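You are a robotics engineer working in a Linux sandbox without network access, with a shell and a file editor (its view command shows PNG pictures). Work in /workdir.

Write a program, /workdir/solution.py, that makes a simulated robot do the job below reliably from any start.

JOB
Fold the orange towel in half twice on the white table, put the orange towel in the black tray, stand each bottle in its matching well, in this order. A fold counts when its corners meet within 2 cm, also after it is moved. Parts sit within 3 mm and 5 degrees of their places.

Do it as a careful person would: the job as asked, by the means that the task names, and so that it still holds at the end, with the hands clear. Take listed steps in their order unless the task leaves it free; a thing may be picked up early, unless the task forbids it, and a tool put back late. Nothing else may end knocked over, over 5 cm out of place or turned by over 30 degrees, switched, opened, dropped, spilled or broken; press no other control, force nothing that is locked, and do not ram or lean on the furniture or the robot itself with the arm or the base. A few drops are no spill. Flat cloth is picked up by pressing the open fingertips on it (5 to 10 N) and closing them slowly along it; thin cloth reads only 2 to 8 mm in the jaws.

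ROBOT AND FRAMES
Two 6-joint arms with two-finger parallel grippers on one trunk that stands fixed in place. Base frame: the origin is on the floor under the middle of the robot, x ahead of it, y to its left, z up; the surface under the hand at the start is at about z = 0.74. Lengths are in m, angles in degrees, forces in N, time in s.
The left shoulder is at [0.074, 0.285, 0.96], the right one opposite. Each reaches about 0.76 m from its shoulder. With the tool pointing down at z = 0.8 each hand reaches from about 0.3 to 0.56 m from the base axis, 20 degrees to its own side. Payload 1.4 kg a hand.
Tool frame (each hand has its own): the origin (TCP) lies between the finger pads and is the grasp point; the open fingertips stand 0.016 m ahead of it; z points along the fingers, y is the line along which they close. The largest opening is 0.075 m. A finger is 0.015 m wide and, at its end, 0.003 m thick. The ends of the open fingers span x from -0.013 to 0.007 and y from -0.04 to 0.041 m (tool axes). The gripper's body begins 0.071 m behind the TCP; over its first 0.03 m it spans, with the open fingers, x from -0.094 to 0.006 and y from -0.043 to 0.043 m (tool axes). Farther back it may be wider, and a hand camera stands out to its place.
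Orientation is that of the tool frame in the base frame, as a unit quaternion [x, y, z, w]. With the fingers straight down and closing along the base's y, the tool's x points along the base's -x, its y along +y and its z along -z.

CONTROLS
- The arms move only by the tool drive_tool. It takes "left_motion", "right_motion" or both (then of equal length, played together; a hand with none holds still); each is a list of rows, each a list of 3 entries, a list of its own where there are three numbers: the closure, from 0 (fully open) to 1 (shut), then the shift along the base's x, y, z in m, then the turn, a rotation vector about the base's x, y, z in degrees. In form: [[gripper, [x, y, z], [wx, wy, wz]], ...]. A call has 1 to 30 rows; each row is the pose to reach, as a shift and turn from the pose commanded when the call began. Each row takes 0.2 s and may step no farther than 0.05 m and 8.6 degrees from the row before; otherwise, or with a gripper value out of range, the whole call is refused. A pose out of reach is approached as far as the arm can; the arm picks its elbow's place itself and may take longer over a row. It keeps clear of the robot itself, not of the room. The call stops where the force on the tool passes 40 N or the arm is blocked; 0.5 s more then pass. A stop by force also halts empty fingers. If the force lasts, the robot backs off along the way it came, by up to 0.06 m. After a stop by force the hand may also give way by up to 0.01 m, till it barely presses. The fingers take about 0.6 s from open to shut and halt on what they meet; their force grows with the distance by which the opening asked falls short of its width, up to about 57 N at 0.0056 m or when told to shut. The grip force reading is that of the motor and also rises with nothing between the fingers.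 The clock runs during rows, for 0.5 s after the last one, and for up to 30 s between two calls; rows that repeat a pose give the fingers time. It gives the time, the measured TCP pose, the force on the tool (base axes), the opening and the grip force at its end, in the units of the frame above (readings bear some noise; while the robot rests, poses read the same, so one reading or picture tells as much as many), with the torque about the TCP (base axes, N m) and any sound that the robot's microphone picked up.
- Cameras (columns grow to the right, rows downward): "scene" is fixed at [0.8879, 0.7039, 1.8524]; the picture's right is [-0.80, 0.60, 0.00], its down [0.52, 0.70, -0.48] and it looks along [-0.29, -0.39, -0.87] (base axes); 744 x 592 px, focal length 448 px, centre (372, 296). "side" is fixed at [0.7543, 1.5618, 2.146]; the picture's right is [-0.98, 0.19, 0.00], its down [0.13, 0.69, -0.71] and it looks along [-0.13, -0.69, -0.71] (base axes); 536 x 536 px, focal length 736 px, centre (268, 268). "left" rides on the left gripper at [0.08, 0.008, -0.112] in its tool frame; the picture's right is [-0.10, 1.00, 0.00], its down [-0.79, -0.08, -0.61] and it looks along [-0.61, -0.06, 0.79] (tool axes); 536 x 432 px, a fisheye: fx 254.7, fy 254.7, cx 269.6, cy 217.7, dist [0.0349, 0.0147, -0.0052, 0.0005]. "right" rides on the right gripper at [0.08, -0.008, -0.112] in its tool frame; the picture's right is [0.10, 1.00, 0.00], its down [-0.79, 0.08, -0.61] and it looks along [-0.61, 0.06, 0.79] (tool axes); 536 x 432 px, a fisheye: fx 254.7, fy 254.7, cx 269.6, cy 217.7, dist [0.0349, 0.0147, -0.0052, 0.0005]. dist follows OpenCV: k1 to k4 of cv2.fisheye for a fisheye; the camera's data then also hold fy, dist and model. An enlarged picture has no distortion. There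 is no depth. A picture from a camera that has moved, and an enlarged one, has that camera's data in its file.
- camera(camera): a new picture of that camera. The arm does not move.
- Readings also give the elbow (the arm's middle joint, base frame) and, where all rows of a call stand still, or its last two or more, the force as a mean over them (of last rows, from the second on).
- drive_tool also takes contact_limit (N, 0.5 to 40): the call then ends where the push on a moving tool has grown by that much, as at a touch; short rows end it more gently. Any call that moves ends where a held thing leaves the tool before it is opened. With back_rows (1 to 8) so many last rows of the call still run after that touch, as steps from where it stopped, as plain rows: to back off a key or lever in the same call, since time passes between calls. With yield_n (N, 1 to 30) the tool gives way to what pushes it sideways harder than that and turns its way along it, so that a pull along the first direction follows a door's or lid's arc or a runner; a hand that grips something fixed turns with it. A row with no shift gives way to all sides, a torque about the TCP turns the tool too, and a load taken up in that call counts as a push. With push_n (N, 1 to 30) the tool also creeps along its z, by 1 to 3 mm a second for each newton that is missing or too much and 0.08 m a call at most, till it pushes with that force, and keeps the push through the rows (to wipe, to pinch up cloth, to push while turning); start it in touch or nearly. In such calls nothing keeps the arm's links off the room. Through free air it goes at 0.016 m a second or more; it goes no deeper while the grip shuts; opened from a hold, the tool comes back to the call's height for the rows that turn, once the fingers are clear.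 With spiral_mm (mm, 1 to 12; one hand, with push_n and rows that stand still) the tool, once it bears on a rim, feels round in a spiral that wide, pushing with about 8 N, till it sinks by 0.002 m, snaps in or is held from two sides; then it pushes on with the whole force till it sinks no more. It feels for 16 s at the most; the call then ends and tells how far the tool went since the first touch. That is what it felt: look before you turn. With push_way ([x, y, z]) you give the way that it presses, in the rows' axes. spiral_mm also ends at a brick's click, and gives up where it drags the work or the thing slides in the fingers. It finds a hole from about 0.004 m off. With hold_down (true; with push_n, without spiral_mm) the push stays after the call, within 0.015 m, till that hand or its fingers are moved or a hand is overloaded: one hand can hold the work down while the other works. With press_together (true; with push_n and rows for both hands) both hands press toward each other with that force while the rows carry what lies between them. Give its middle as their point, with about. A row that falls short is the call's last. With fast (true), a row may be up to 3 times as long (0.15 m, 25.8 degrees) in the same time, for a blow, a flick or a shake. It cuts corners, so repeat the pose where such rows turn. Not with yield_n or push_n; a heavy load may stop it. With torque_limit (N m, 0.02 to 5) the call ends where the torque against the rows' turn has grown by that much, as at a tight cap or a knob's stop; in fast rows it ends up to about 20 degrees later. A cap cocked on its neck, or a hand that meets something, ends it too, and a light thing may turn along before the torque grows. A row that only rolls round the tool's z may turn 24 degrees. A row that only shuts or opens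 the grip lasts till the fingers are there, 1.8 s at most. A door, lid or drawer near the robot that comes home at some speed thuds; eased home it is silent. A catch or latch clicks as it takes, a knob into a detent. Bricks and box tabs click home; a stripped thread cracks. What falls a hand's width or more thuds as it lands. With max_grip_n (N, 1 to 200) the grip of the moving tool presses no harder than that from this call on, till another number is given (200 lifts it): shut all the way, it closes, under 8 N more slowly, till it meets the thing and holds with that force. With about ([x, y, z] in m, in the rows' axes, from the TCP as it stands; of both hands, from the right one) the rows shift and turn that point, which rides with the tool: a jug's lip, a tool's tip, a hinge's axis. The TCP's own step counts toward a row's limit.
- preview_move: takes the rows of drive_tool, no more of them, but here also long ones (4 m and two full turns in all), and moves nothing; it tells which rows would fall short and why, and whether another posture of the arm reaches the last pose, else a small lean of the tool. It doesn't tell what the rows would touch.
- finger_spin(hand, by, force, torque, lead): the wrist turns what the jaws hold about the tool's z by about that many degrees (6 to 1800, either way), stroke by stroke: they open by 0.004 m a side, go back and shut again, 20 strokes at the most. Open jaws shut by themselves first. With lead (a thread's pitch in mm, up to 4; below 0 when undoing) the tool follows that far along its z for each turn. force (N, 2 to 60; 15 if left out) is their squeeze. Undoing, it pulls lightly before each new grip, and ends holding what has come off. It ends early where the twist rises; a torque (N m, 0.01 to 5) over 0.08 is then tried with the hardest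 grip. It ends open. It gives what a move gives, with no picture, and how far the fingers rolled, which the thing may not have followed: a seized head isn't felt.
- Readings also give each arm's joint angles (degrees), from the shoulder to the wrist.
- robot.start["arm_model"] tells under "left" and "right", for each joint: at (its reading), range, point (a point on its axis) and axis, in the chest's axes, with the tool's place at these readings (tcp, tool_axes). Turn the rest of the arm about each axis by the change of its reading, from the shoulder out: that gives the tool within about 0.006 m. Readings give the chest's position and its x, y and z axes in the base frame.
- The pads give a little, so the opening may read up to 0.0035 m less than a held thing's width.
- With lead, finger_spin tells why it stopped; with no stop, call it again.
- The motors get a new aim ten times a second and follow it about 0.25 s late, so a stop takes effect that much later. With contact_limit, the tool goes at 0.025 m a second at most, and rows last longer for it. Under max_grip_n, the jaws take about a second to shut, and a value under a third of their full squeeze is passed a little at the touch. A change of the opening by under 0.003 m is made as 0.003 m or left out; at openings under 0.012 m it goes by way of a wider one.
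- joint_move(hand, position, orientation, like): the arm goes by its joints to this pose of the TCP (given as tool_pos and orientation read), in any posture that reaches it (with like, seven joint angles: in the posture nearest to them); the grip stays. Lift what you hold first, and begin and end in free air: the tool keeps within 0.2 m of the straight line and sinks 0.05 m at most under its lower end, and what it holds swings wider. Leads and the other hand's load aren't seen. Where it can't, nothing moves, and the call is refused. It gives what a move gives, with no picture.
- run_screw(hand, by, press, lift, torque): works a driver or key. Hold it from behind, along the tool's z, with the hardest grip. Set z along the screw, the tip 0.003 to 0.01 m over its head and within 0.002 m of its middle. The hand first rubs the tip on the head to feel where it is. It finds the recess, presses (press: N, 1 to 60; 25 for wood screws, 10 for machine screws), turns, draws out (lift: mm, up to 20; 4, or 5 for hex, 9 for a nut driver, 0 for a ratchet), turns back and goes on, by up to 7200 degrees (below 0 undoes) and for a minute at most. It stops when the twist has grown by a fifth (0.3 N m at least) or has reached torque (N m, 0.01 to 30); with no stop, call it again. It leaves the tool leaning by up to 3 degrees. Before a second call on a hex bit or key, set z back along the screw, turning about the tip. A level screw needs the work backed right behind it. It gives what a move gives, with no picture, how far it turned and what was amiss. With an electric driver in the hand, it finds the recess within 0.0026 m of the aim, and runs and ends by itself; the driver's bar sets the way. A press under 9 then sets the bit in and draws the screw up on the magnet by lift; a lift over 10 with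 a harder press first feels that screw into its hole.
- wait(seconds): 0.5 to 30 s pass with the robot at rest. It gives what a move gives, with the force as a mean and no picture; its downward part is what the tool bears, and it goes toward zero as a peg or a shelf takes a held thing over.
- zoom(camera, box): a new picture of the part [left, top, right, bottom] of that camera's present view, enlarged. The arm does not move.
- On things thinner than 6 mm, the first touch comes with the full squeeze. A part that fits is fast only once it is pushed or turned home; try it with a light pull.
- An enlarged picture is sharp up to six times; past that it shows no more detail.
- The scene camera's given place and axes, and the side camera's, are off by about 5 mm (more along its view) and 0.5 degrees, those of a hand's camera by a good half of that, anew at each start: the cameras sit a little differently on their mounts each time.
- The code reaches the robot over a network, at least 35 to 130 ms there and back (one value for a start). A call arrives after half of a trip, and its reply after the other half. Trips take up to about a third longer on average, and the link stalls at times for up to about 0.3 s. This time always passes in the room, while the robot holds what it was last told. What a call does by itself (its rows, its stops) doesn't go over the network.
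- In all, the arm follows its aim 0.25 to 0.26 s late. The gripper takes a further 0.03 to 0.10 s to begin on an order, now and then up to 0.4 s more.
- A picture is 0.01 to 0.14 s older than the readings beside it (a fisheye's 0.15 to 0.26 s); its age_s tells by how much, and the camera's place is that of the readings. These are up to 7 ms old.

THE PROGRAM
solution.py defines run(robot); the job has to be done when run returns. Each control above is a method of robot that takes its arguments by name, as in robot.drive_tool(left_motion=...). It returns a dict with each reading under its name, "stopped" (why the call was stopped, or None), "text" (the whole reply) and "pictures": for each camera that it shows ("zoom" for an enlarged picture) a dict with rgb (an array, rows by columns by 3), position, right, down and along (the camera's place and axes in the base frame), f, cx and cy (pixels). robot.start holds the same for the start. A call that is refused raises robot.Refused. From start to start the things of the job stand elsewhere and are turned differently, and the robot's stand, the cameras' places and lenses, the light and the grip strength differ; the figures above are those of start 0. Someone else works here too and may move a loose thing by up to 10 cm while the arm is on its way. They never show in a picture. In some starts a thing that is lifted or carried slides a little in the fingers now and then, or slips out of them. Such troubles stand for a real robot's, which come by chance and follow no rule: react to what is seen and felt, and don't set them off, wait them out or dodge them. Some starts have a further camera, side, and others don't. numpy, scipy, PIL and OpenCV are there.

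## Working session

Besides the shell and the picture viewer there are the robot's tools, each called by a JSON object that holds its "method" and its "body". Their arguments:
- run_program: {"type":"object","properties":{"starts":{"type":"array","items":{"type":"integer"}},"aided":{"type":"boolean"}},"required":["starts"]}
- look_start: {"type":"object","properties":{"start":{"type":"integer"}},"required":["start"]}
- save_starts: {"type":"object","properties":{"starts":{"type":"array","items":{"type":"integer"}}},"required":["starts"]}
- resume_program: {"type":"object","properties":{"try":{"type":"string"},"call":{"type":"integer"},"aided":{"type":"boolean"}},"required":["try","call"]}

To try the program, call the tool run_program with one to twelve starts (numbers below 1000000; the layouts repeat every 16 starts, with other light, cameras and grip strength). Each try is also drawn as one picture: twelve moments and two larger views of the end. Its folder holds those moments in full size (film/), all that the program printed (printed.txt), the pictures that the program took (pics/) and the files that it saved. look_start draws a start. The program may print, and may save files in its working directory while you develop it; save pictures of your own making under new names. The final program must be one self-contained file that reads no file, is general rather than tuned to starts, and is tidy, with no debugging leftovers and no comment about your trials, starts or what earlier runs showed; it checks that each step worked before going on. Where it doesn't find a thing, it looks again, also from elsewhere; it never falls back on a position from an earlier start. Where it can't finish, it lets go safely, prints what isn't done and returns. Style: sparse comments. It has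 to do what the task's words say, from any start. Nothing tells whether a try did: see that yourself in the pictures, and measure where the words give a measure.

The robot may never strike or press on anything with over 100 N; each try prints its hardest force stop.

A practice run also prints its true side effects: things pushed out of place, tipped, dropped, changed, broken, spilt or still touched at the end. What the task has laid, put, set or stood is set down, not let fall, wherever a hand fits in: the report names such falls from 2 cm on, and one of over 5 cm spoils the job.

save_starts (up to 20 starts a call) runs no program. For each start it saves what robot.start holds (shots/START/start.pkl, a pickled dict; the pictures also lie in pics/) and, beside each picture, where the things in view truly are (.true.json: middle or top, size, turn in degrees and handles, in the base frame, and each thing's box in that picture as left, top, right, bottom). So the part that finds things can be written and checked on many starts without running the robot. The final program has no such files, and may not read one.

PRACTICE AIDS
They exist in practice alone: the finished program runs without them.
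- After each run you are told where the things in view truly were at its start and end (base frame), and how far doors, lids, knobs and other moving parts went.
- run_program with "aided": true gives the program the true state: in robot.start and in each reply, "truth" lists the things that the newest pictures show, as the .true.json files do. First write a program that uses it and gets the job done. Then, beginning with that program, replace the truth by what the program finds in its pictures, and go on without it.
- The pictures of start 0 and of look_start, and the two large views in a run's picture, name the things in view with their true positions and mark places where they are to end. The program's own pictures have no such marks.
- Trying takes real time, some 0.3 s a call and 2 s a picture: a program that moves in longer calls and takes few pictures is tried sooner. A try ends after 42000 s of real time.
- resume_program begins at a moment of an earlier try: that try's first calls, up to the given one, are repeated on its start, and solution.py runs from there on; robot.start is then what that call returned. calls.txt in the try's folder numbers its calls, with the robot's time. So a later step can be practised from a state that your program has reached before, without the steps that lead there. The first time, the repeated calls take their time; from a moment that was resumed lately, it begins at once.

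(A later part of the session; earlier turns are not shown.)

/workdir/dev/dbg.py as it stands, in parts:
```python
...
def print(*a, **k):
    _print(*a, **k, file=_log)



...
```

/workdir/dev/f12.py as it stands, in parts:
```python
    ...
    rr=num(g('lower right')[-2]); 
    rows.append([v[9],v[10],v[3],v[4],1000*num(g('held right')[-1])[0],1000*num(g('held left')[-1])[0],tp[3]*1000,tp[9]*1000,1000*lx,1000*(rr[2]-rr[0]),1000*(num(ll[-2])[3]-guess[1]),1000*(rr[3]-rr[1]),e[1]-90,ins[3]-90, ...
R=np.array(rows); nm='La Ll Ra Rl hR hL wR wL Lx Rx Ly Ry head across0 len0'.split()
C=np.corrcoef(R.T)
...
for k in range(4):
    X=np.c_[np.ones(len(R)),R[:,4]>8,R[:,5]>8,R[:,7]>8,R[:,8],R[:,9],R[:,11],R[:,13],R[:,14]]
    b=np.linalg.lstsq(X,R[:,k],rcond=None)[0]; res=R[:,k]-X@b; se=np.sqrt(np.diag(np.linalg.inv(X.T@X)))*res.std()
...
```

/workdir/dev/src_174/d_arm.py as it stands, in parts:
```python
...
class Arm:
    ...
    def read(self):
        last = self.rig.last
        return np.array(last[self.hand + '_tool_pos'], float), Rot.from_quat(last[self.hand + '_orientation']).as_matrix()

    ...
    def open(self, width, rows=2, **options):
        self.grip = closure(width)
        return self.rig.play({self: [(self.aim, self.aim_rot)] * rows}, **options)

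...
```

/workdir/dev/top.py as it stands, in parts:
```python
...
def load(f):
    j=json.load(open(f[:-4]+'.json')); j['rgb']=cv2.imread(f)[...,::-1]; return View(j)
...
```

View /tmp/m.png

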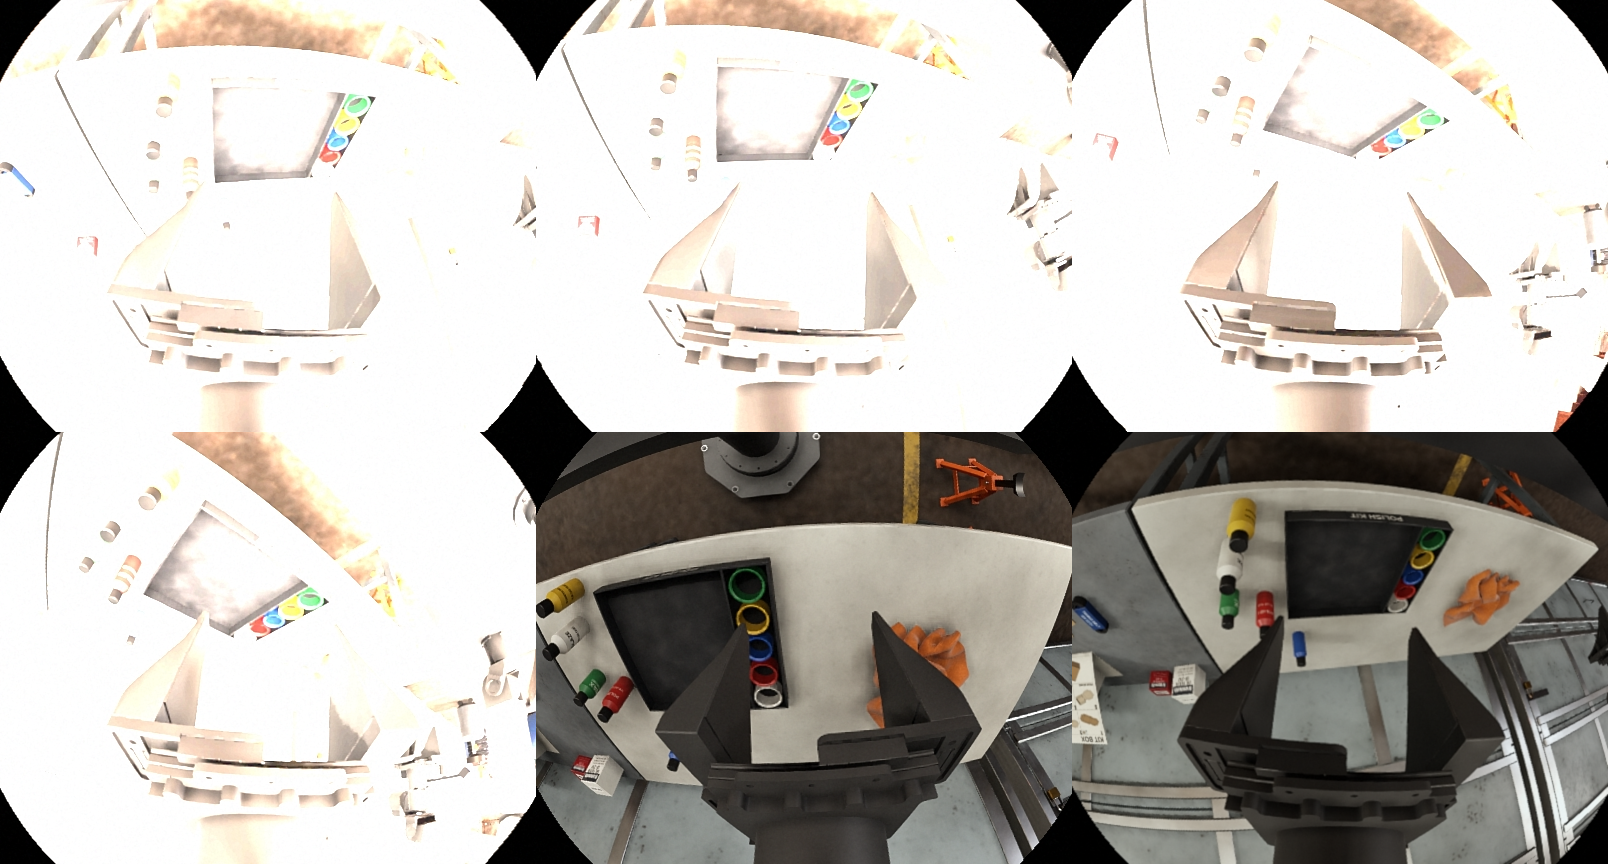

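```bash
cd /workdir && cat runs/174_start300/pics/005_right.json; echo; cat runs/174_start300/pics/000_right.json; python3 - <<'E'
import cv2,numpy as np,glob
for p in sorted(glob.glob('/workdir/runs/174_start300/pics/*.png')):
    im=cv2.imread(p); print(p[-14:],im.mean().round(1),np.percentile(im,[10,50,90]),(im.min(2)>250).mean().round(2))
P=[f'/workdir/runs/174_start300/pics/{n}.png' for n in ('000_right','000_scene','026_right')]
cv2.imwrite('/tmp/m.png',np.hstack([cv2.resize(cv2.imread(p),(536,432)) for p in P]))
R={}
for p in glob.glob('/workdir/runs/*/pics/000_[rl]*.png')+glob.glob('/workdir/shots/*/pics/000_[rl]*.png'):
    k=(p.split('/')[3].split('start')[-1],p.split('_')[-1])
    if k not in R: im=cv2.imread(p); R[k]=(round(float((im.min(2)>250).mean()),2),int(np.percentile(im,90)))
print(len(R)); S=sorted(R.items(),key=lambda t:t[1]); print(S[:5],S[-12:])
E
```

```text
{"position": [0.1023, -0.2374, 1.1237], "right": [-0.1503, 0.9727, 0.1769], "down": [0.5096, -0.077, 0.8569], "along": [0.8471, 0.2189, -0.4842], "f": 254.7, "cx": 269.6, "cy": 217.7, "fy": 254.7, "dist": [0.0349, 0.0147, -0.0052, 0.0005], "model": "fisheye", "age_s": 0.199}
{"position": [0.16, -0.5003, 1.0704], "right": [-0.0937, 0.9955, -0.0187], "down": [0.7882, 0.0856, 0.6093], "along": [0.6082, 0.0423, -0.7927], "f": 254.7, "cx": 269.6, "cy": 217.7, "fy": 254.7, "dist": [0.0349, 0.0147, -0.0052, 0.0005], "model": "fisheye", "age_s": 0.208}s/000_left.png 90.1 [ 25.  65. 178.] 0.0
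/000_right.png 241.7 [237. 255. 255.] 0.82
/000_scene.png 65.9 [ 12.  57. 124.] 0.0
s/000_side.png 84.5 [ 16.  81. 153.] 0.0
/005_right.png 239.1 [209. 255. 255.] 0.77
/008_right.png 237.1 [194. 255. 255.] 0.75
/012_right.png 234.8 [179. 255. 255.] 0.76
/015_right.png 236.8 [195. 255. 255.] 0.71
/019_right.png 236.6 [193. 255. 255.] 0.73
/022_right.png 238.1 [201. 255. 255.] 0.77
/026_right.png 232.6 [177. 254. 255.] 0.67
214
[(('309', 'right.png'), (0.0, 102)), (('310', 'right.png'), (0.0, 120)), (('183', 'right.png'), (0.0, 120)), (('192', 'right.png'), (0.0, 122)), (('101', 'right.png'), (0.0, 122))] [(('306', 'left.png'), (0.0, 179)), (('200', 'left.png'), (0.0, 181)), (('108', 'right.png'), (0.0, 182)), (('115', 'left.png'), (0.0, 183)), (('238', 'right.png'), (0.0, 185)), (('115', 'right.png'), (0.0, 185)), (('198', 'left.png'), (0.0, 187)), (('254', 'left.png'), (0.0, 190)), (('307', 'left.png'), (0.0, 193)), (('216', 'left.png'), (0.0, 194)), (('105', 'left.png'), (0.0, 194)), (('300', 'right.png'), (0.82, 255))]
```

View /tmp/m.png

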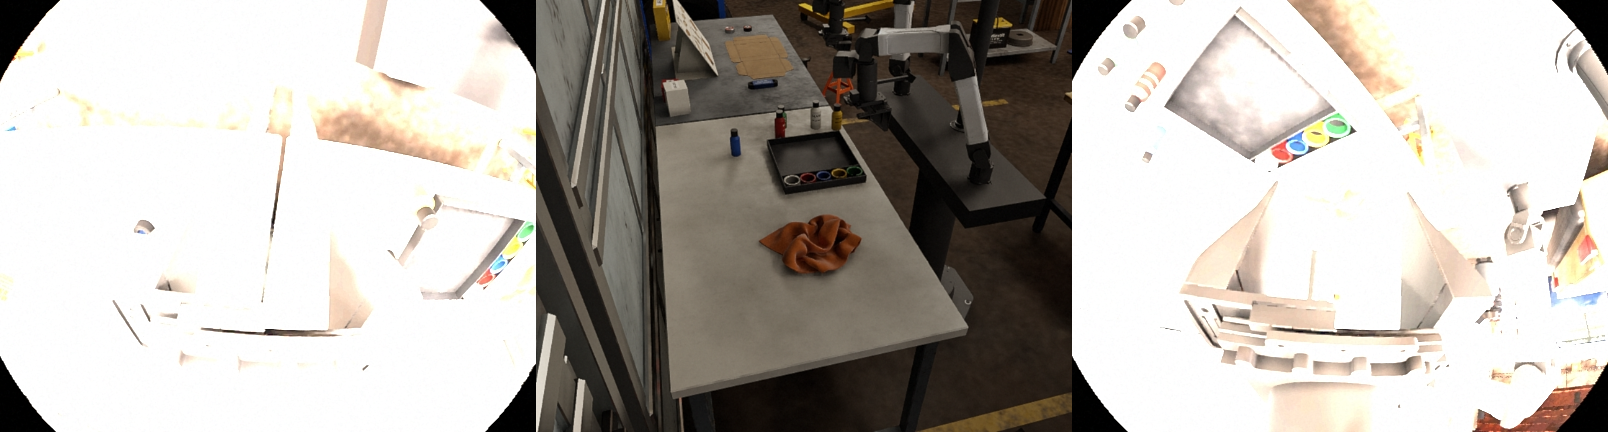

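{"method": "save_starts", "body": {"starts": [300]}}

```text
shots/300: start.pkl, pics/000_scene.true.json, pics/000_right.true.json, pics/000_left.true.json, pics/000_side.true.json
```

```bash
cd /workdir && python3 - <<'E'
import cv2,numpy as np,glob
for p in sorted(glob.glob('/workdir/shots/300/pics/*.png')):
    im=cv2.imread(p); print(p[-14:],im.mean().round(1),np.percentile(im,[10,50,90]),(im.min(2)>250).mean().round(2))
E
grep -v -E 'drive_tool$|wait$|camera$' runs/174_start304/calls.txt | head
```

```text
s/000_left.png 90.1 [ 25.  65. 178.] 0.0
/000_right.png 241.7 [237. 255. 255.] 0.82
/000_scene.png 65.9 [ 12.  57. 124.] 0.0
s/000_side.png 84.5 [ 16.  81. 153.] 0.0
```

{"method": "save_starts", "body": {"starts": [5000,5001,5002,5003,5004,5005,5006,5007,5008,5009,5010,5011,5012,5013,5014,5015,5020,5036,5052,5068]}}

```text
shots/5000: start.pkl, pics/000_scene.true.json, pics/000_right.true.json, pics/000_left.true.json, pics/000_side.true.json
shots/5001: start.pkl, pics/000_scene.true.json, pics/000_right.true.json, pics/000_left.true.json, pics/000_side.true.json
shots/5002: start.pkl, pics/000_scene.true.json, pics/000_right.true.json, pics/000_left.true.json, pics/000_side.true.json
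shots/5003: start.pkl, pics/000_scene.true.json, pics/000_right.true.json, pics/000_left.true.json, pics/000_side.true.json
shots/5004: start.pkl, pics/000_scene.true.json, pics/000_right.true.json, pics/000_left.true.json, pics/000_side.true.json
shots/5005: start.pkl, pics/000_scene.true.json, pics/000_right.true.json, pics/000_left.true.json, pics/000_side.true.json
shots/5006: start.pkl, pics/000_scene.true.json, pics/000_right.true.json, pics/000_left.true.json, pics/000_side.true.json
shots/5007: start.pkl, pics/000_scene.true.json, pics/000_right.true.json, pics/000_left.true.json, pics/000_side.true.json
shots/5008: start.pkl, pics/000_scene.true.json, pics/000_right.true.json, pics/000_left.true.json, pics/000_side.true.json
shots/5009: start.pkl, pics/000_scene.true.json, pics/000_right.true.json, pics/000_left.true.json, pics/000_side.true.json
shots/5010: start.pkl, pics/000_scene.true.json, pics/000_right.true.json, pics/000_left.true.json, pics/000_side.true.json
shots/5011: start.pkl, pics/000_scene.true.json, pics/000_right.true.json, pics/000_left.true.json, pics/000_side.true.json
shots/5012: start.pkl, pics/000_scene.true.json, pics/000_right.true.json, pics/000_left.true.json, pics/000_side.true.json
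shots/5013: start.pkl, pics/000_scene.true.json, pics/000_right.true.json, pics/000_left.true.json, pics/000_side.true.json
shots/5014: start.pkl, pics/000_scene.true.json, pics/000_right.true.json, pics/000_left.true.json, pics/000_side.true.json
shots/5015: start.pkl, pics/000_scene.true.json, pics/000_right.true.json, pics/000_left.true.json, pics/000_side.true.json
shots/5020: start.pkl, pics/000_scene.true.json, pics/000_right.true.json, pics/000_left.true.json, pics/000_side.true.json
shots/5036: start.pkl, pics/000_scene.true.json, pics/000_right.true.json, pics/000_left.true.json, pics/000_side.true.json
shots/5052: start.pkl, pics/000_scene.true.json, pics/000_right.true.json, pics/000_left.true.json, pics/000_side.true.json
shots/5068: start.pkl, pics/000_scene.true.json, pics/000_right.true.json, pics/000_left.true.json, pics/000_side.true.json
```

```bash
cd /workdir; python3 - <<'E'
import cv2,numpy as np,glob,json
for d in sorted(glob.glob('/workdir/shots/50??')):
    print(d[-4:],[(int(np.percentile(cv2.imread(f'{d}/pics/000_{h}.png'),90)),json.load(open(f'{d}/pics/000_{h}.json'))['position'][:2]) for h in ('right','left')])
E
```

```text
5000 [(147, [0.1693, -0.4839]), (168, [0.2326, 0.1246])]
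5001 [(150, [0.1515, -0.6115]), (170, [0.191, 0.0412])]
5002 [(150, [0.2647, -0.1995]), (162, [0.2229, 0.1484])]
5003 [(170, [0.1452, -0.5072]), (171, [0.1841, 0.0798])]
5004 [(179, [0.2133, -0.5639]), (170, [0.2369, 0.1172])]
5005 [(128, [0.2627, -0.3338]), (152, [0.1922, -0.0068])]
5006 [(173, [0.2064, -0.5726]), (151, [0.1843, 0.0804])]
5007 [(124, [0.2089, -0.5715]), (151, [0.2376, 0.1144])]
5008 [(133, [0.2412, -0.3168]), (150, [0.1862, 0.0691])]
5009 [(135, [0.2842, -0.2631]), (175, [0.1917, 0.0395])]
5010 [(143, [0.298, -0.2118]), (164, [0.2412, 0.1036])]
5011 [(140, [0.2427, -0.2365]), (141, [0.1915, 0.0466])]
5012 [(146, [0.1111, -0.5383]), (153, [0.1927, 0.03])]
5013 [(165, [0.2132, -0.3919]), (176, [0.1917, -0.0146])]
5014 [(182, [0.1767, -0.5966]), (188, [0.1882, 0.0568])]
5015 [(154, [0.2692, -0.3088]), (165, [0.244, 0.0891])]
5020 [(158, [0.2142, -0.5667]), (164, [0.1841, 0.0829])]
5036 [(168, [0.1592, -0.4986]), (160, [0.1849, 0.0792])]
5052 [(117, [0.1587, -0.4952]), (147, [0.2384, 0.1126])]
5068 [(150, [0.1587, -0.5013]), (164, [0.2382, 0.1145])]
```

```bash
cd /workdir && sed -n '/stage fold1/,/stage stow/p' runs/173_start270/log.txt | grep -v -E 'raw|call|touch' | cut -c1-170 | tail -42
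```

```text
[166 p34] held left 0.0046
[166 p34] insets (0.0285 0.0221) 0.3472 84.6644 (28.0263 -2.9570)
[167 p35] snap (670 104 751) (-306 47 16) (714 459 744) (-303 24 23)
[170 p36] snap (481 120 752) (-167 25 194) (508 475 744) (-169 3 198)
[173 p37] lower right [0.5094 0.1348] (([0.5045 0.1315] 1.0000))
[175 p38] lower left [0.5094 0.4918] (([0.5071 0.4865] 1.0000))
[175 p38] edge 0.3550 89.5801
[179 p39] lower right None [ 0.4 -0.7 -3.1]
[181 p40] lower left [-0.9  2.1] [-5.   6.3 -0.2]
[182 p40] tips (([-49.1  19.4  15.8] 0.0046 -11 28) ([-54.4 -32.3  12.7] 0.0046 -14 -3))
[183 p41] snap (486 122 751) (-57 2 5) (508 475 744) (-57 -5 20)
[186 p42] snap (487 121 751) (0 -4 6) (508 474 744) (-1 -6 12)
[192 p43] gap [1. 0.] ((489 120 748) (1 -3 7) (508 474 744) (0 -6 10))
[195 p44] gap [1.  4.5] ((489 120 748) (1 -3 7) (508 474 744) (0 -6 10))
[195 p44] stage fold_along
[198 p45] shape 0.5247 0.0000 (((508 468) (490 117) (489 120) (508 474)) 0.5200)
[198 p45] oblong (0.1917 0.3716) 0.9388 88.2235
[199 p46] snap (489 120 748) (1 -3 7) (508 474 744) (0 -6 10)
[201 p46] press [-1.5 -0.2  2.6] (-1.3000 -0.8000 4.2000)
[209 p48] shape 0.4911 0.0000 (((372 321) (707 303) (705 301) (366 322)) 0.5000)
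[209 p48] oblong (0.1819 0.3671) 0.9372 87.7403
[210 p49] snap (366 322 744) (6 -1 9) (705 301 748) (2 2 8)
[210 p49] stage take2
[215 p50] hover right [ 3.1 -3.6]
[225 p52] shut right [ 7.7  9.7 11.5] (-0.7000 -1.0000 4.0000)
[226 p52] held right 0.0038
[230 p53] hover left [ -9.7 -11.3]
[240 p55] shut left [ 7.3 -0.1  4.6] (-1.7000 0.4000 5.9000)
[241 p55] held left 0.0084
[241 p55] insets (0.0232 0.0277) 0.1728 84.9663 (27.6543 26.3312)
[242 p56] snap (364 300 761) (7 1 31) (695 309 748) (2 2 8)
[245 p57] snap (502 280 748) (3 2 8) (302 288 925) (9 -2 31)
[248 p58] lower right [0.4894 0.138 ] ()
[250 p59] lower left [0.4894 0.3102] (([0.5178 0.2873] 0.6266))
[250 p59] edge 0.1609 93.1355
[254 p60] lower right None [4.6 0.6 0.1]
[256 p61] lower left [-4.  7.] [-2.9  9.5 -0.5]
[257 p61] tips (([-8.7 24.9 36.1] 0.0038 -1 28) ([-36.1 -21.4  21.4] 0.0078 -13 26))
[258 p62] snap ALL 45 (499 283 750) ((2 3 8) (-43 -1 16) (-22 0 43))
[263 p63] snap ALL 17 (495 289 743) ((3 3 5) (15 9 9) (-2 11 25))
[268 p64] gap [15.  0.] (ALL 17 (495 291 743) ((3 3 5) (14 10 9) (1 12 20)))
[268 p64] stage stow
```

```bash
cd /workdir && cat > dev/f14.py <<'E'
import sys,glob,re,ast,numpy as np,itertools,pickle
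np.set_printoptions(precision=2,suppress=True,linewidth=220)
num=lambda s:[float(x) for x in re.findall(r'-?\d+\.?\d*',s)]
raws=lambda s:[np.array(ast.literal_eval(x),float) for x in re.findall(r'raw (.*)',s)]
G=lambda s,k:[x.split(k)[1] for x in s.split('\n') if k in x]
D=[]
for r in sys.argv[1:]:
  for d in sorted(glob.glob(f'/workdir/runs/{r}_start*')):
    L=open(d+'/log.txt').read()
    if 'stage take2' not in L or d.endswith('151_start199'): continue
    one,part=L.split('stage take2')[:2]; one=one.split('stage fold1')[-1]
    if '] tips' not in part: continue
    pre=raws(one)[-1]
    far=np.argsort(-pre[:,0]); f=far[:2][np.argsort(pre[far[:2],2])]; n=far[2:][np.argsort(-pre[far[2:],2])]; o=[*f,*n]
    e=num(G(part,'] edge')[0]); a=np.radians(e[1]-90); u=np.array([[np.cos(a),np.sin(a)],[-np.sin(a),np.cos(a)]])
    RR=[x[o] for x in raws(part.split('] tips')[1])[:3]]
    H,U,A=[(R[:,:2]-R[0,:2])@u.T for R in RR]
    ob=[num(x) for x in G(one,'] oblong')]; gp=[num(x.split('(')[0]) for x in G(one,'] gap')]
    ins=num(G(part,'] insets')[0]); tp=num(G(part,'] tips')[0]); ll=num(G(part,'lower left')[0]); l2=G(part,'lower left')[1]
    sl=num(G(part,'shut left')[0]); hl=num(G(part.split('] insets')[0],'held left')[-1])[0]; hr=num(G(part.split('] insets')[0],'held right')[-1])[0]
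    P=pre[o]; v=P[0,:2]-P[3,:2]; v/=np.linalg.norm(v); w=np.array([-v[1],v[0]])
    D.append(dict(name=d[14:],ax=A[1,0],ay=A[1,1],bx=A[2,0],by=A[2,1],cx=A[3,0],cy=A[3,1],ba=A[2,0]-A[1,0],ca=A[3,0]-A[1,0],bc=A[2,0]-A[3,0],
      len1=1000*ob[0][1],len2=1000*ob[-1][1],wid2=1000*ob[-1][0],ledge=gp[-1][-1] if gp and len(gp[-1]) in (2,4) and r>'150' else np.nan,
      bc0=(P[2,:2]-P[3,:2])@v,bcy0=(P[2,:2]-P[3,:2])@w,hl=1000*hl,hr=1000*hr,wl=1000*tp[9],span=1000*ins[2],across=ins[3],tiltL=ins[5],insL=1000*ins[1],shutx=sl[0],shuty=sl[1],shutz=sl[2],
      Lx=RR[0][1,0]-1000*ll[0],endx=1000*ll[0],endy=1000*ll[1],head=e[1],elen=1000*e[0],tipx=tp[6],tipy=tp[7],tipz=tp[8],bank=tp[10],none='None' in l2,Hba=H[2,0]-H[1,0],Hca=H[3,0]-H[1,0],Hbz=RR[0][2,2]-743,Hcz=RR[0][3,2]-743,z0=RR[0][0,2]-743,za=RR[0][1,2]-743,moved=RR[2][0,0]-RR[0][0,0]))
pickle.dump(D,open('/tmp/D.pkl','wb'))
D=[x for x in D if x['bc']<21]
K=[k for k in D[0] if k!='name']; M={k:np.array([x[k] for x in D],float) for k in K}
T=['ax','bx','ba','ca','bc','by','cy']
print(len(D),' '*22,T)
for k in K:
    ok=~np.isnan(M[k]); print(f'{k:7} {M[k][ok].mean():7.1f} {M[k][ok].std():5.1f}',np.array([np.corrcoef(M[k][ok],M[t][ok])[0,1] for t in T]))
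E
python3 dev/f14.py 145 146 151 159 172 173
```

```text
63                        ['ax', 'bx', 'ba', 'ca', 'bc', 'by', 'cy']
ax          6.7   4.1 [ 1.    0.46 -0.28  0.12 -0.47 -0.02 -0.73]
ay         -0.1   4.4 [-0.32  0.04  0.29  0.17  0.13  0.48  0.41]
bx         10.3   5.7 [ 0.46  1.    0.72  0.68 -0.03 -0.   -0.45]
by         -0.3   5.3 [-0.02 -0.    0.01  0.13 -0.15  1.    0.22]
cx          1.0   7.5 [ 0.65  0.78  0.34  0.84 -0.65  0.09 -0.59]
cy         -2.3   7.2 [-0.73 -0.45  0.09 -0.24  0.4   0.22  1.  ]
ba          3.6   5.3 [-0.28  0.72  1.    0.64  0.34  0.01  0.09]
ca         -5.7   5.7 [ 0.12  0.68  0.64  1.   -0.5   0.13 -0.24]
bc          9.4   4.7 [-0.47 -0.03  0.34 -0.5   1.   -0.15  0.4 ]
len1      371.5   4.2 [ 0.31  0.08 -0.16 -0.13 -0.02  0.28 -0.23]
len2      368.4   3.9 [ 0.13  0.22  0.14  0.14 -0.01  0.15 -0.11]
wid2      181.9   2.7 [ 0.28  0.22  0.02  0.17 -0.19  0.44 -0.31]
ledge       9.7   3.9 [ 0.8   0.43 -0.25  0.35 -0.63  0.09 -0.69]
bc0        12.9   4.5 [ 0.79  0.4  -0.18  0.35 -0.63  0.09 -0.75]
bcy0        2.2   6.5 [ 0.45  0.41  0.09  0.35 -0.32  0.59 -0.49]
hl          7.4   2.0 [-0.41 -0.11  0.2  -0.18  0.45  0.15  0.38]
hr          4.0   1.2 [ 0.12  0.34  0.28  0.65 -0.49  0.38 -0.19]
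wl          6.8   1.6 [-0.39 -0.13  0.17 -0.03  0.23  0.16  0.44]
span      167.5   7.5 [-0.45 -0.34 -0.02 -0.02  0.   -0.16  0.46]
across     89.1   2.7 [ 0.62  0.34 -0.11  0.11 -0.26 -0.14 -0.61]
tiltL      28.5   0.5 [ 0.22 -0.15 -0.33 -0.12 -0.22 -0.03 -0.35]
insL       29.3   1.3 [ 0.39  0.05 -0.25  0.01 -0.29 -0.04 -0.44]
shutx      10.0   2.5 [ 0.45  0.16 -0.17  0.04 -0.24  0.08 -0.4 ]
shuty      -2.7   2.3 [-0.29  0.01  0.23  0.    0.25  0.01  0.35]
shutz       5.8   1.1 [ 0.43  0.05 -0.28 -0.06 -0.24 -0.17 -0.43]
Lx         18.5  10.5 [-0.1  -0.23 -0.17 -0.18  0.03  0.02  0.19]
endx      431.8  29.8 [-0.15 -0.09  0.02 -0.06  0.1   0.22  0.17]
endy      279.4  54.1 [-0.32  0.1   0.36  0.13  0.24  0.03  0.31]
head       94.7   3.1 [-0.04 -0.13 -0.1  -0.08 -0.01  0.08 -0.04]
elen      170.8   7.6 [ 0.01 -0.1  -0.12  0.   -0.13 -0.27 -0.1 ]
tipx      -36.2   2.2 [ 0.02  0.14  0.14  0.05  0.1  -0.16 -0.27]
tipy      -29.7   3.4 [-0.41 -0.1   0.21  0.06  0.16  0.25  0.63]
tipz       21.0   1.2 [-0.17  0.25  0.4   0.13  0.3  -0.07  0.06]
bank      -21.9   3.5 [-0.23  0.13  0.32  0.07  0.27  0.08  0.28]
none        0.0   0.0 [nan nan nan nan nan nan nan]
Hba       -26.1   6.4 [ 0.24  0.04 -0.15  0.   -0.17 -0.46 -0.22]
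Hca       -44.4   5.8 [ 0.37  0.23 -0.04 -0.08  0.06 -0.23 -0.47]
Hbz        42.8   5.9 [-0.04 -0.12 -0.09 -0.06 -0.03 -0.28  0.11]
Hcz        22.1   2.8 [-0.44 -0.18  0.15 -0.04  0.22 -0.2   0.34]
z0          2.5   2.4 [-0.41 -0.25  0.05 -0.06  0.14  0.09  0.4 ]
za          9.2   3.5 [-0.49 -0.28  0.08 -0.06  0.16  0.18  0.46]
moved       1.5   7.6 [ 0.03 -0.24 -0.28 -0.41  0.19  0.11 -0.02]
numpy/lib/_function_base_impl.py:3065: RuntimeWarning: invalid value encountered in divide
  c /= stddev[:, None]
numpy/lib/_function_base_impl.py:3066: RuntimeWarning: invalid value encountered in divide
  c /= stddev[None, :]
```

```bash
cd /workdir && cat > /tmp/a.py <<'E'
import pickle,numpy as np
np.set_printoptions(precision=2,suppress=True,linewidth=220)
D=pickle.load(open('/tmp/D.pkl','rb'))
K='ax ay bx by cx cy ledge bc0 bcy0 hl wl hr span across head tipz bank endy Lx moved'.split()
print(' '*12,' '.join(f'{k:>5}' for k in K))
for x in sorted(D,key=lambda x:x['ba']+x['ca']): print(x['name'],' '.join(f'{x[k]:5.0f}' for k in K))
D=[x for x in D if x['bc']<21 and x['hr']<6]
for x in D:
    if np.isnan(x['ledge']): x['ledge']=x['bc0']-3
M={k:np.array([x[k] for x in D],float) for k in D[0] if k!='name'}
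X=np.c_[np.ones(len(D)),M['ledge']-10,M['hl']-7,M['endy']-280,M['across']-89,M['tipz']-21]
for t in 'ax ay bx by cx cy'.split():
  for XX in (X[:,:2],X):
    b=np.linalg.lstsq(XX,M[t],rcond=None)[0]; res=M[t]-XX@b; se=np.sqrt(np.diag(np.linalg.inv(XX.T@XX)))*res.std()
    print(t,b,b/se,M[t].std().round(1),res.std().round(1))
E
python3 /tmp/a.py
```

```text
                ax    ay    bx    by    cx    cy ledge   bc0  bcy0    hl    wl    hr  span across  head  tipz  bank  endy    Lx moved
159_start227     2     1    -3     1   -35    -0    13    15    -4    12    13     4   175    88    91    19   -24   264    41    -2
151_start198     0     3     1    -2   -37    -9   nan    15     1     5     4     4   169    91    94    21   -26   249    17     0
151_start195     7    -1     4    -1   -19    -4   nan    15     0     9     6     4   175    91    91    21   -24   266    38    -2
159_start225     6    -4     2     1    -9     2     6     9    -2    13    11     4   172    90    96    20   -26   252     7    34
173_start262     9     3     4     7    -4     3    14    16     2     8     6     4   168    86    92    18   -25   249    31    -1
151_start207     3    -7    -1     0    -9     2   nan    10     2     6     6     4   172    87    95    22   -26   306    37    -2
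173_start267     6     9     3     7    -8     1    10    10     6    12     7     4   158    90   101    22   -18   298    -0    33
159_start231     6    -7     3    -3    -5    -4    12    13    -0     6     6     4   176    90    98    21   -26   305    20    -1
172_start248    13    -1    10     6     3    -2    12    16     9     6     6     4   152    95    96    19   -20   344    31     9
145_start160     5    -4     2     2    -4    -2   nan    15     2     6     6     4   176    91   100    19   -25   255     6     2
172_start253    10    -1     7     1     1    -4    10    14     2     6     6     4   165    84    90    22   -17   202    22    -1
172_start243     7     1     8     1    -6     1     9    12    -2     7     6     3   172    88    89    21   -24   263    31     0
159_start230     8     1     7    -4    -2    -9     9    12     4     6     6     4   164    90    92    21   -25   248    27     2
146_start180     9    -4     4     2     2    -2   nan    14     2     6     6     4   168    88    94    21   -21   208    15     0
159_start233    11     1     7    -0     5   -11    12    16     2     6     6     4   163    94    99    18   -24   196    22     0
145_start167     4    -5     2     2    -3     0   nan    13     4     6     6     4   173    90    98    20   -25   306    11    -1
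145_start163     5     2     8     4    -7    -4   nan    11    -2     6     6     3   176    87    89    21   -23   265    37    -1
173_start265     4    12     4     9    -5     3     8    12     6    12    12     5   157    88    94    20   -23   192    13     1
146_start179     7     2     7     1    -1     5   nan    13    -2     6     6     3   173    89    92    21   -24   267    34     0
145_start164     8     1     9    -2     0     1   nan    15    -3     6     6     4   174    88    97    22   -22   212    15     2
145_start171     7   -10     7    -2     0    -8   nan    18     2     6     6     4   159    92   102    22   -18   298    -3     7
172_start246     1     8     5     9   -10    10     8     7     1     8     7     4   175    88    94    23   -26   250    21     1
173_start263     9    -5    10    -7     1     1    12    13   -10     6     6     4   172    90    94    19   -25   305    17    -4
172_start255     3    -5     6    -3    -5     6     6    10    -2     6     6     3   178    85    97    20   -25   308    25     1
172_start245    10     1    10    -2     4    -6    12    13     1     6     6     4   166    90    90    20   -25   207    29     0
159_start239     7    -5     8    -4    -0    -6     9    11     2     6     6     4   164    86    91    20   -24   302    30    -1
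159_start224     9    -4    14    -2    -0    -3    10    12     3     6     6     4   161    92    98    21   -25   252     4     5
145_start165     8    -3     8    -9     3    -3   nan    11   -13     6     6     3   172    90    92    20   -26   212    27    -2
173_start260     7    -5    11    -4    -3   -10    11    16     5     6     6     4   165    89    94    23   -19   205    24     3
145_start169     7     3     8     0     2    -4   nan    12     3     6     6     4   159    88    95    21   -23   196    17     0
172_start254     2     3     7     2    -7     9     2     5     0    11    10     4   176    86    96    21   -15   309     6    -3
151_start210     2     2     7    -4    -7     1   nan     8     2    10    10     4   174    90    92    22   -18   360    26    28
159_start232     9    -0    14    -2    -0    -7    11    10     4     6     5     4   155    92    91    22   -18   346    27     5
172_start240    16    -1    20     1     8   -10    14    19    11     6     6     4   154    92    94    19   -24   244     1     4
172_start242     8     2    15     7    -1    -5    10    14    15    11     6     4   157    91    94    23   -21   350    29    11
173_start266     5     2    10   -12    -3    -2     6     6   -12    11     6     3   179    91    94    23   -19   356    20    -5
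173_start264    19     0    18     9    19   -18    20    27    23     6     6     4   168    92    99    22   -20   352    22    -1
151_start196     7     0    10    -3     2    -7   nan    17     3     6     6     4   166    88    97    22   -23   204     4     1
173_start261     3     1     8    -4    -4     1     8     9   -11     6     6     4   173    88    92    20   -26   210    31     1
159_start234     5     3    11    -2    -2     9     5     7    -2    11    11     3   180    89    96    21   -20   354    11    -3
146_start177    15    -7    17     2    10   -11   nan    20     7     6     6     4   160    94    94    21   -25   244    13     1
151_start197     9     1    12    -5     5   -11   nan    16     1     6     6     4   167    90    92    21   -26   207    27     2
151_start203     4     5    11    -1    -4     5   nan     9     3    11    10     4   169    80    93    22   -14   305    10    -1
145_start162     2     2     8    -1    -5     4   nan    10     1     7     7     3   176    89    90    21   -18   360    34    -1
159_start236     8     0    12    -2     3     6    14    16    -2     6     6     4   165    88    94    23   -15   318    42    -5
146_start186    11    -6    14   -10     7    -6   nan    18     1     6     6     4   163    92    94    22   -20   351    17     1
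145_start166     7     0    10    -1     5    -3   nan    12     3     6     6     4   171    89    94    21   -25   249    20    -2
172_start259     4    -1     6     0     3    -2     9    14     4     6     6     4   165    90    98    20   -25   260    18     4
146_start181     9    -1    12    -4     7   -10   nan    16     2     6     6     4   168    89    94    19   -25   206    12     0
146_start175     3    -3     8    -7     0     3   nan    12    -8     6     6     4   176    85    98    19   -25   308    13    -3
145_start161    11    -3    14     3    11   -18   nan    23    16     6     6     4   161    91    93    21   -24   244    11     2
146_start172     0     3     7     5    -2     6   nan    11     4     6     6     4   154    88    97    20   -19   311    32     0
173_start271     1    -6    11     2    -4     5    10    14    -0     8     7     5   171    89    96    20   -25   306    14     0
146_start184     2     2    12    -7    -3    -3   nan     7    -1    12    12     4   174    88    93    21   -19   354    23    -2
151_start216     3     5    12    -5    -1     5   nan     7    -2    10     7     3   176    90    93    23   -19   355    23    -4
151_start208    13    -4    18    -8    11   -17   nan    18     7     6     6     4   161    93    95    20   -25   247    10     0
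172_start251     5    -4    17    -5    -2   -15    10    14     5    11     5     4   152    91   103    22   -19   295    -1     1
173_start268    -3    10     8    11   -10    12     0     1     4     8     8     4   162    82   100    21   -21   317    22     2
146_start173    11    -3    17     1     9   -10   nan    16     2     6     6     4   166    92    95    22   -21   203    -0    -3
145_start170     1    -0    11    -9    -0    -5   nan    10     1     7     6     4   172    86    93    22   -19   351    13    -3
151_start193    12    -4    23     1    10   -12   nan    16    10     6     6     4   158    90    94    21   -25   244    23     4
173_start270     3     3    15     9     2    12     4     6    -1     8     8     4   173    85    93    21   -13   310    12    -4
159_start238     3     5    20    -5    -1    12    10    10   -11     6     6     3   176    88    92    21   -14   309     7    -6
146_start174     2     3    15    -2     5     5   nan    12    -6     7     6     4   172    87    93    22   -14   306     5   -12
146_start178     1     5    16     4     6     5   nan     8     2    10    10     4   174    89    92    21   -20   359    23    -1
145_start168    -1     9    24    -0    -1     7   nan     8    -6     9     7     4   177    87    95    21   -20   355    23    -3
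146_start176    12     3    31    -3    21    -8   nan    16     5     6     6     4   156    94    95    23   -25   245    12     0
159_start226     8     8    24    15    32    -8    16    22    22     8     7    13   174    89    93    21   -22   358    12    -8
ax [6.76 0.87] [21.69 10.74] 4.2 2.5
ax [ 6.66  0.69  0.05 -0.01  0.36 -0.12] [22.16  5.97  0.29 -1.11  2.68 -0.47] 4.2 2.3
ay [-0.29 -0.5 ] [-0.6  -3.92] 4.3 3.9
ay [-0.59 -0.22  0.81 -0.01 -0.22  0.39] [-1.27 -1.23  2.95 -1.56 -1.07  0.99] 4.3 3.5
bx [10.15  0.48] [15.47  2.85] 5.5 5.2
bx [10.14  0.38 -0.05  0.01  0.46  1.32] [16.33  1.6  -0.15  0.71  1.65  2.5 ] 5.5 4.7
by [-0.53 -0.04] [-0.83 -0.26] 5.0 5.0
by [-0.72  0.3   0.66 -0.   -0.45 -0.51] [-1.15  1.24  1.78 -0.28 -1.62 -0.96] 5.0 4.8
cx [0.59 1.11] [0.97 7.08] 6.4 4.8
cx [ 0.71  0.81 -0.5   0.    0.46  0.52] [ 1.18  3.47 -1.41  0.12  1.69  1.02] 6.4 4.6
cy [-2.32 -1.36] [-3.72 -8.43] 7.2 4.9
cy [-2.15 -0.94  0.04  0.02 -0.8  -0.48] [-3.65 -4.12  0.11  1.7  -3.04 -0.96] 7.2 4.5
```

```bash
cd /workdir && python3 - <<'E'
import re
s=open('/workdir/dev/f12.py').read()
s=s.replace("ins[2]*1000-357])","ins[2]*1000-357,ins[4]])").replace("across0 len0'","across0 len0 tilt'")
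s=s.replace("X=np.c_[np.ones(len(R)),R[:,4]>8,R[:,5]>8,R[:,7]>8,R[:,8],R[:,9],R[:,11],R[:,13],R[:,14]]","X=np.c_[np.ones(len(R)),(R[:,4]>8)|(R[:,5]>8),R[:,7]>8,R[:,8],R[:,9],R[:,13],R[:,14]+7,R[:,15]-20]")
open('/workdir/dev/f12.py','w').write(s)
E
python3 dev/f12.py 145 146 151 159 172 173 | tail -4; ls runs/174_start304; sed -n '/^class Rig/,$p' src/d_arm.py; sed -n '/def shut_along/,/def park/p' src/d_arm.py
```

```text
La [-0.59  5.45  1.42 -0.29  0.17  0.03 -0.33  0.02] [-0.65  3.24  0.6  -3.94  2.1   0.3  -2.78  0.36] 6.748381838592595 5.232113609847619
Ll [-11.41  -2.17  -2.81   0.02  -0.06  -0.11  -0.06   0.05] [-17.25  -1.78  -1.64   0.36  -1.07  -1.32  -0.73   1.16] 4.233148966550832 3.8009340908596987
Ra [-0.43  0.89 -3.91 -0.06 -0.08 -0.14 -0.21 -0.04] [-0.81  0.92 -2.88 -1.55 -1.67 -2.06 -3.1  -1.01] 3.893783307132868 3.0166841215645728
Rl [-4.57 -2.47 -2.62 -0.07 -0.07 -0.06  0.08  0.16] [-7.65 -2.24 -1.7  -1.45 -1.22 -0.8   1.05  3.8 ] 4.3382103688217155 3.430440171263644
calls.txt
film
film.png
pics
printed.txt
solution.py
class Rig:
    """Both arms and the latest readings."""

    def __init__(self, robot):
        self.robot, self.last = robot, robot.start
        self.left, self.right = Arm(self, 'left'), Arm(self, 'right')

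    def play(self, plans, **options):
        """Runs poses on one or both arms; tells whether they got there."""
        n = max(len(poses) for poses in plans.values())
        for i in range(0, n, 30):
            parts = {arm: (poses + poses[-1:] * n)[i:min(n, i + 30)] for arm, poses in plans.items()}
            self.last = self.robot.drive_tool(**options, **{arm.hand + '_motion': arm.rows(poses) for arm, poses in parts.items()})
            arrived, short = not self.last['stopped'], 'out of reach' in self.last['text']
            for arm, poses in parts.items():
                arm.aim, arm.aim_rot = poses[-1]
                astray = dist(arm.pos, arm.aim) > (0.012 if short else 0.045) or angle(arm.rot, arm.aim_rot) > (3 if short else 12)
                LOG('call', arm, astray)
                if astray or self.last['stopped']:
                    arm.aim, arm.aim_rot, arrived = arm.pos, arm.rot, False
            if not arrived:
                return False
        return True

    def together(self, paths, step=0.03, **options):
        """Moves both arms through paths of equally many legs, leg by leg in step."""
        plans, start = {arm: [] for arm in paths}, {arm: (arm.aim, arm.aim_rot) for arm in paths}
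        for legs in zip(*paths.values()):
            n = max(len(arm.steps([leg], step)) for arm, leg in zip(paths, legs))
            for arm, leg in zip(paths, legs):
                plans[arm] += arm.steps([leg], count=n)
                arm.aim, arm.aim_rot = leg
        for arm in paths:
            arm.aim, arm.aim_rot = start[arm]
        return self.play(plans, **options)

    def wait(self):
        self.last = self.robot.wait(seconds=0.5)


    def shut_along(self, poses, lead, **options):
        """Shuts the fingers evenly along these poses, some rows ahead of the last; it goes on where shifting cloth has ended the call."""
        grips = np.minimum(np.linspace(self.grip, 1 + (1 - self.grip) * lead / (len(poses) - lead), len(poses) + 1)[1:], 1)
        for _ in range(3):
            self.grip = grips
            shut = self.follow(poses, **options)
            if 'left the tool' not in self.rig.last['text']:
                break
            done = np.searchsorted(grips, closure(self.width) - 0.04)
            poses, grips = poses[done:done + 1] * 3 + poses[done:], np.concatenate([[closure(self.width)] * 3, grips[done:]])
        return shut or self.open(0, 5)

    def look(self):
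        self.rig.wait()
        pic = self.rig.robot.camera(camera=self.hand)['pictures'][self.hand]
        view, (pos, rot) = View(pic, self.white), self.read
        view.pos, view.rot = self.pos + self.rot @ ((view.pos - pos) @ rot + self.mount), self.rot @ rot.T @ view.rot
        if self.width > MAX_OPEN - 0.002 and self.calibrated < 0.92:
            self.calibrate(view)
        hide_hand(view, self.pos, self.rot, self.width)
        hide_plate(view)
        return view

    @staticmethod
    def coverage(points, pos, rot):
        """The share of these points that the camera sees past the fingers from a pose."""
        rays = unit((points - pos) @ rot - CAMERA)
        ahead = np.degrees(np.arctan2(-rays[:, 0], rays[:, 2]))
        return (ramp(ahead, -10, -4) * ramp(ahead, np.where(np.abs(rays[:, 1]) < 0.17, 48, 32), 26) * (np.abs(rays[:, 1]) < 0.7)).mean()

    def overlook(self, points):
        """Looks at these points from where the camera best takes them in."""
        middle, best = points.mean(0), (-1e9, None)
        for back, z, tilt, spin in itertools.product(np.arange(-0.06, 0.31, 0.03), np.arange(0.93, 1.14, 0.025),
                                                     range(0, 46, 5), (0, -30, 30)):
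            out = self.radial(middle)
            pos, rot = at(middle[:2] - back * way(out), z), leaning(out, tilt) @ tool_rot(out + spin)
            if pos[0] < 0.2 or self.margin(pos, rot) < 12:
                continue
            eye = pos + rot @ CAMERA - middle
            slant = math.degrees(math.acos(unit(eye)[2]))
            score = self.coverage(points, pos, rot) - 0.003 * slant - 0.2 * np.linalg.norm(eye) - 0.0003 * abs(spin)
            best = max(best, (score, (pos, rot)), key=lambda b: b[0])
        self.travel(*best[1], MAX_OPEN)
        return self.look()

    def peer(self, point):
        """Looks straight down on a point from close by."""
        self.travel(*self.eased(at(point, TABLE + 0.21), tool_rot(self.radial(point) - 90, -15), about=CAMERA), MAX_OPEN)
        return self.look()

    def vantages(self, points, count):
        """Poses that all have these points in view and differ as much as they can."""
        draws, poses = np.random.default_rng(0).uniform(-1, 1, (3000, 6)), []
        for x, y, z, spin, ahead, aside in draws:
            pos = at(points.mean(0)[:2] + [0.17 * x - 0.05, 0.28 * y], 1.01 + 0.08 * z)
            out = self.radial(pos)
            rot = leaning(out, 20 + 25 * ahead) @ leaning(out + 90, 25 * aside) @ tool_rot(out + 70 * spin)
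            if pos[0] > 0.23 and self.margin(pos, rot) > 14:
                poses.append((self.coverage(points, pos, rot), pos, rot))
        poses = [pose[1:] for pose in sorted(poses, key=lambda pose: -pose[0])[:40]]
        angles = np.array([self.kin.angles(*pose)[0] for pose in poses]) * [1, 1, 1, 1, 1, 0.3]
        chosen = [0]
        while len(chosen) < count:
            chosen.append(np.linalg.norm(angles[:, None] - angles[chosen], axis=-1).min(1).argmax())
        return [poses[i] for i in chosen]

    def calibrate(self, view):
        """Measures how the camera sits on its mount from the outline of the open fingers."""
        corners = np.array([[-0.0179, 0.0228], [0.0029, 0.0043], [0.0026, 0.0014], [-0.0067, 0.0013], [-0.032, 0.0062]])
        edge = np.concatenate([np.linspace(a, b, 4, endpoint=False) for a, b in zip(corners, corners[1:])])
        edge, pos, rot = at(edge + [0, MAX_OPEN / 2], 0.0185), self.pos, self.rot
        x, found = view.fit(lambda x: [(pos + (e + x) @ rot.T, 1) for e in (edge[::-1], edge * [1, -1, 1])], [0.004, 0.004, 0.005])
        if found > self.calibrated:
            self.mount, self.calibrated = self.mount - x, found
            view.pos = view.pos - rot @ x
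            LOG('mount', self.hand, 1000 * self.mount, found)

    def park(self):
```

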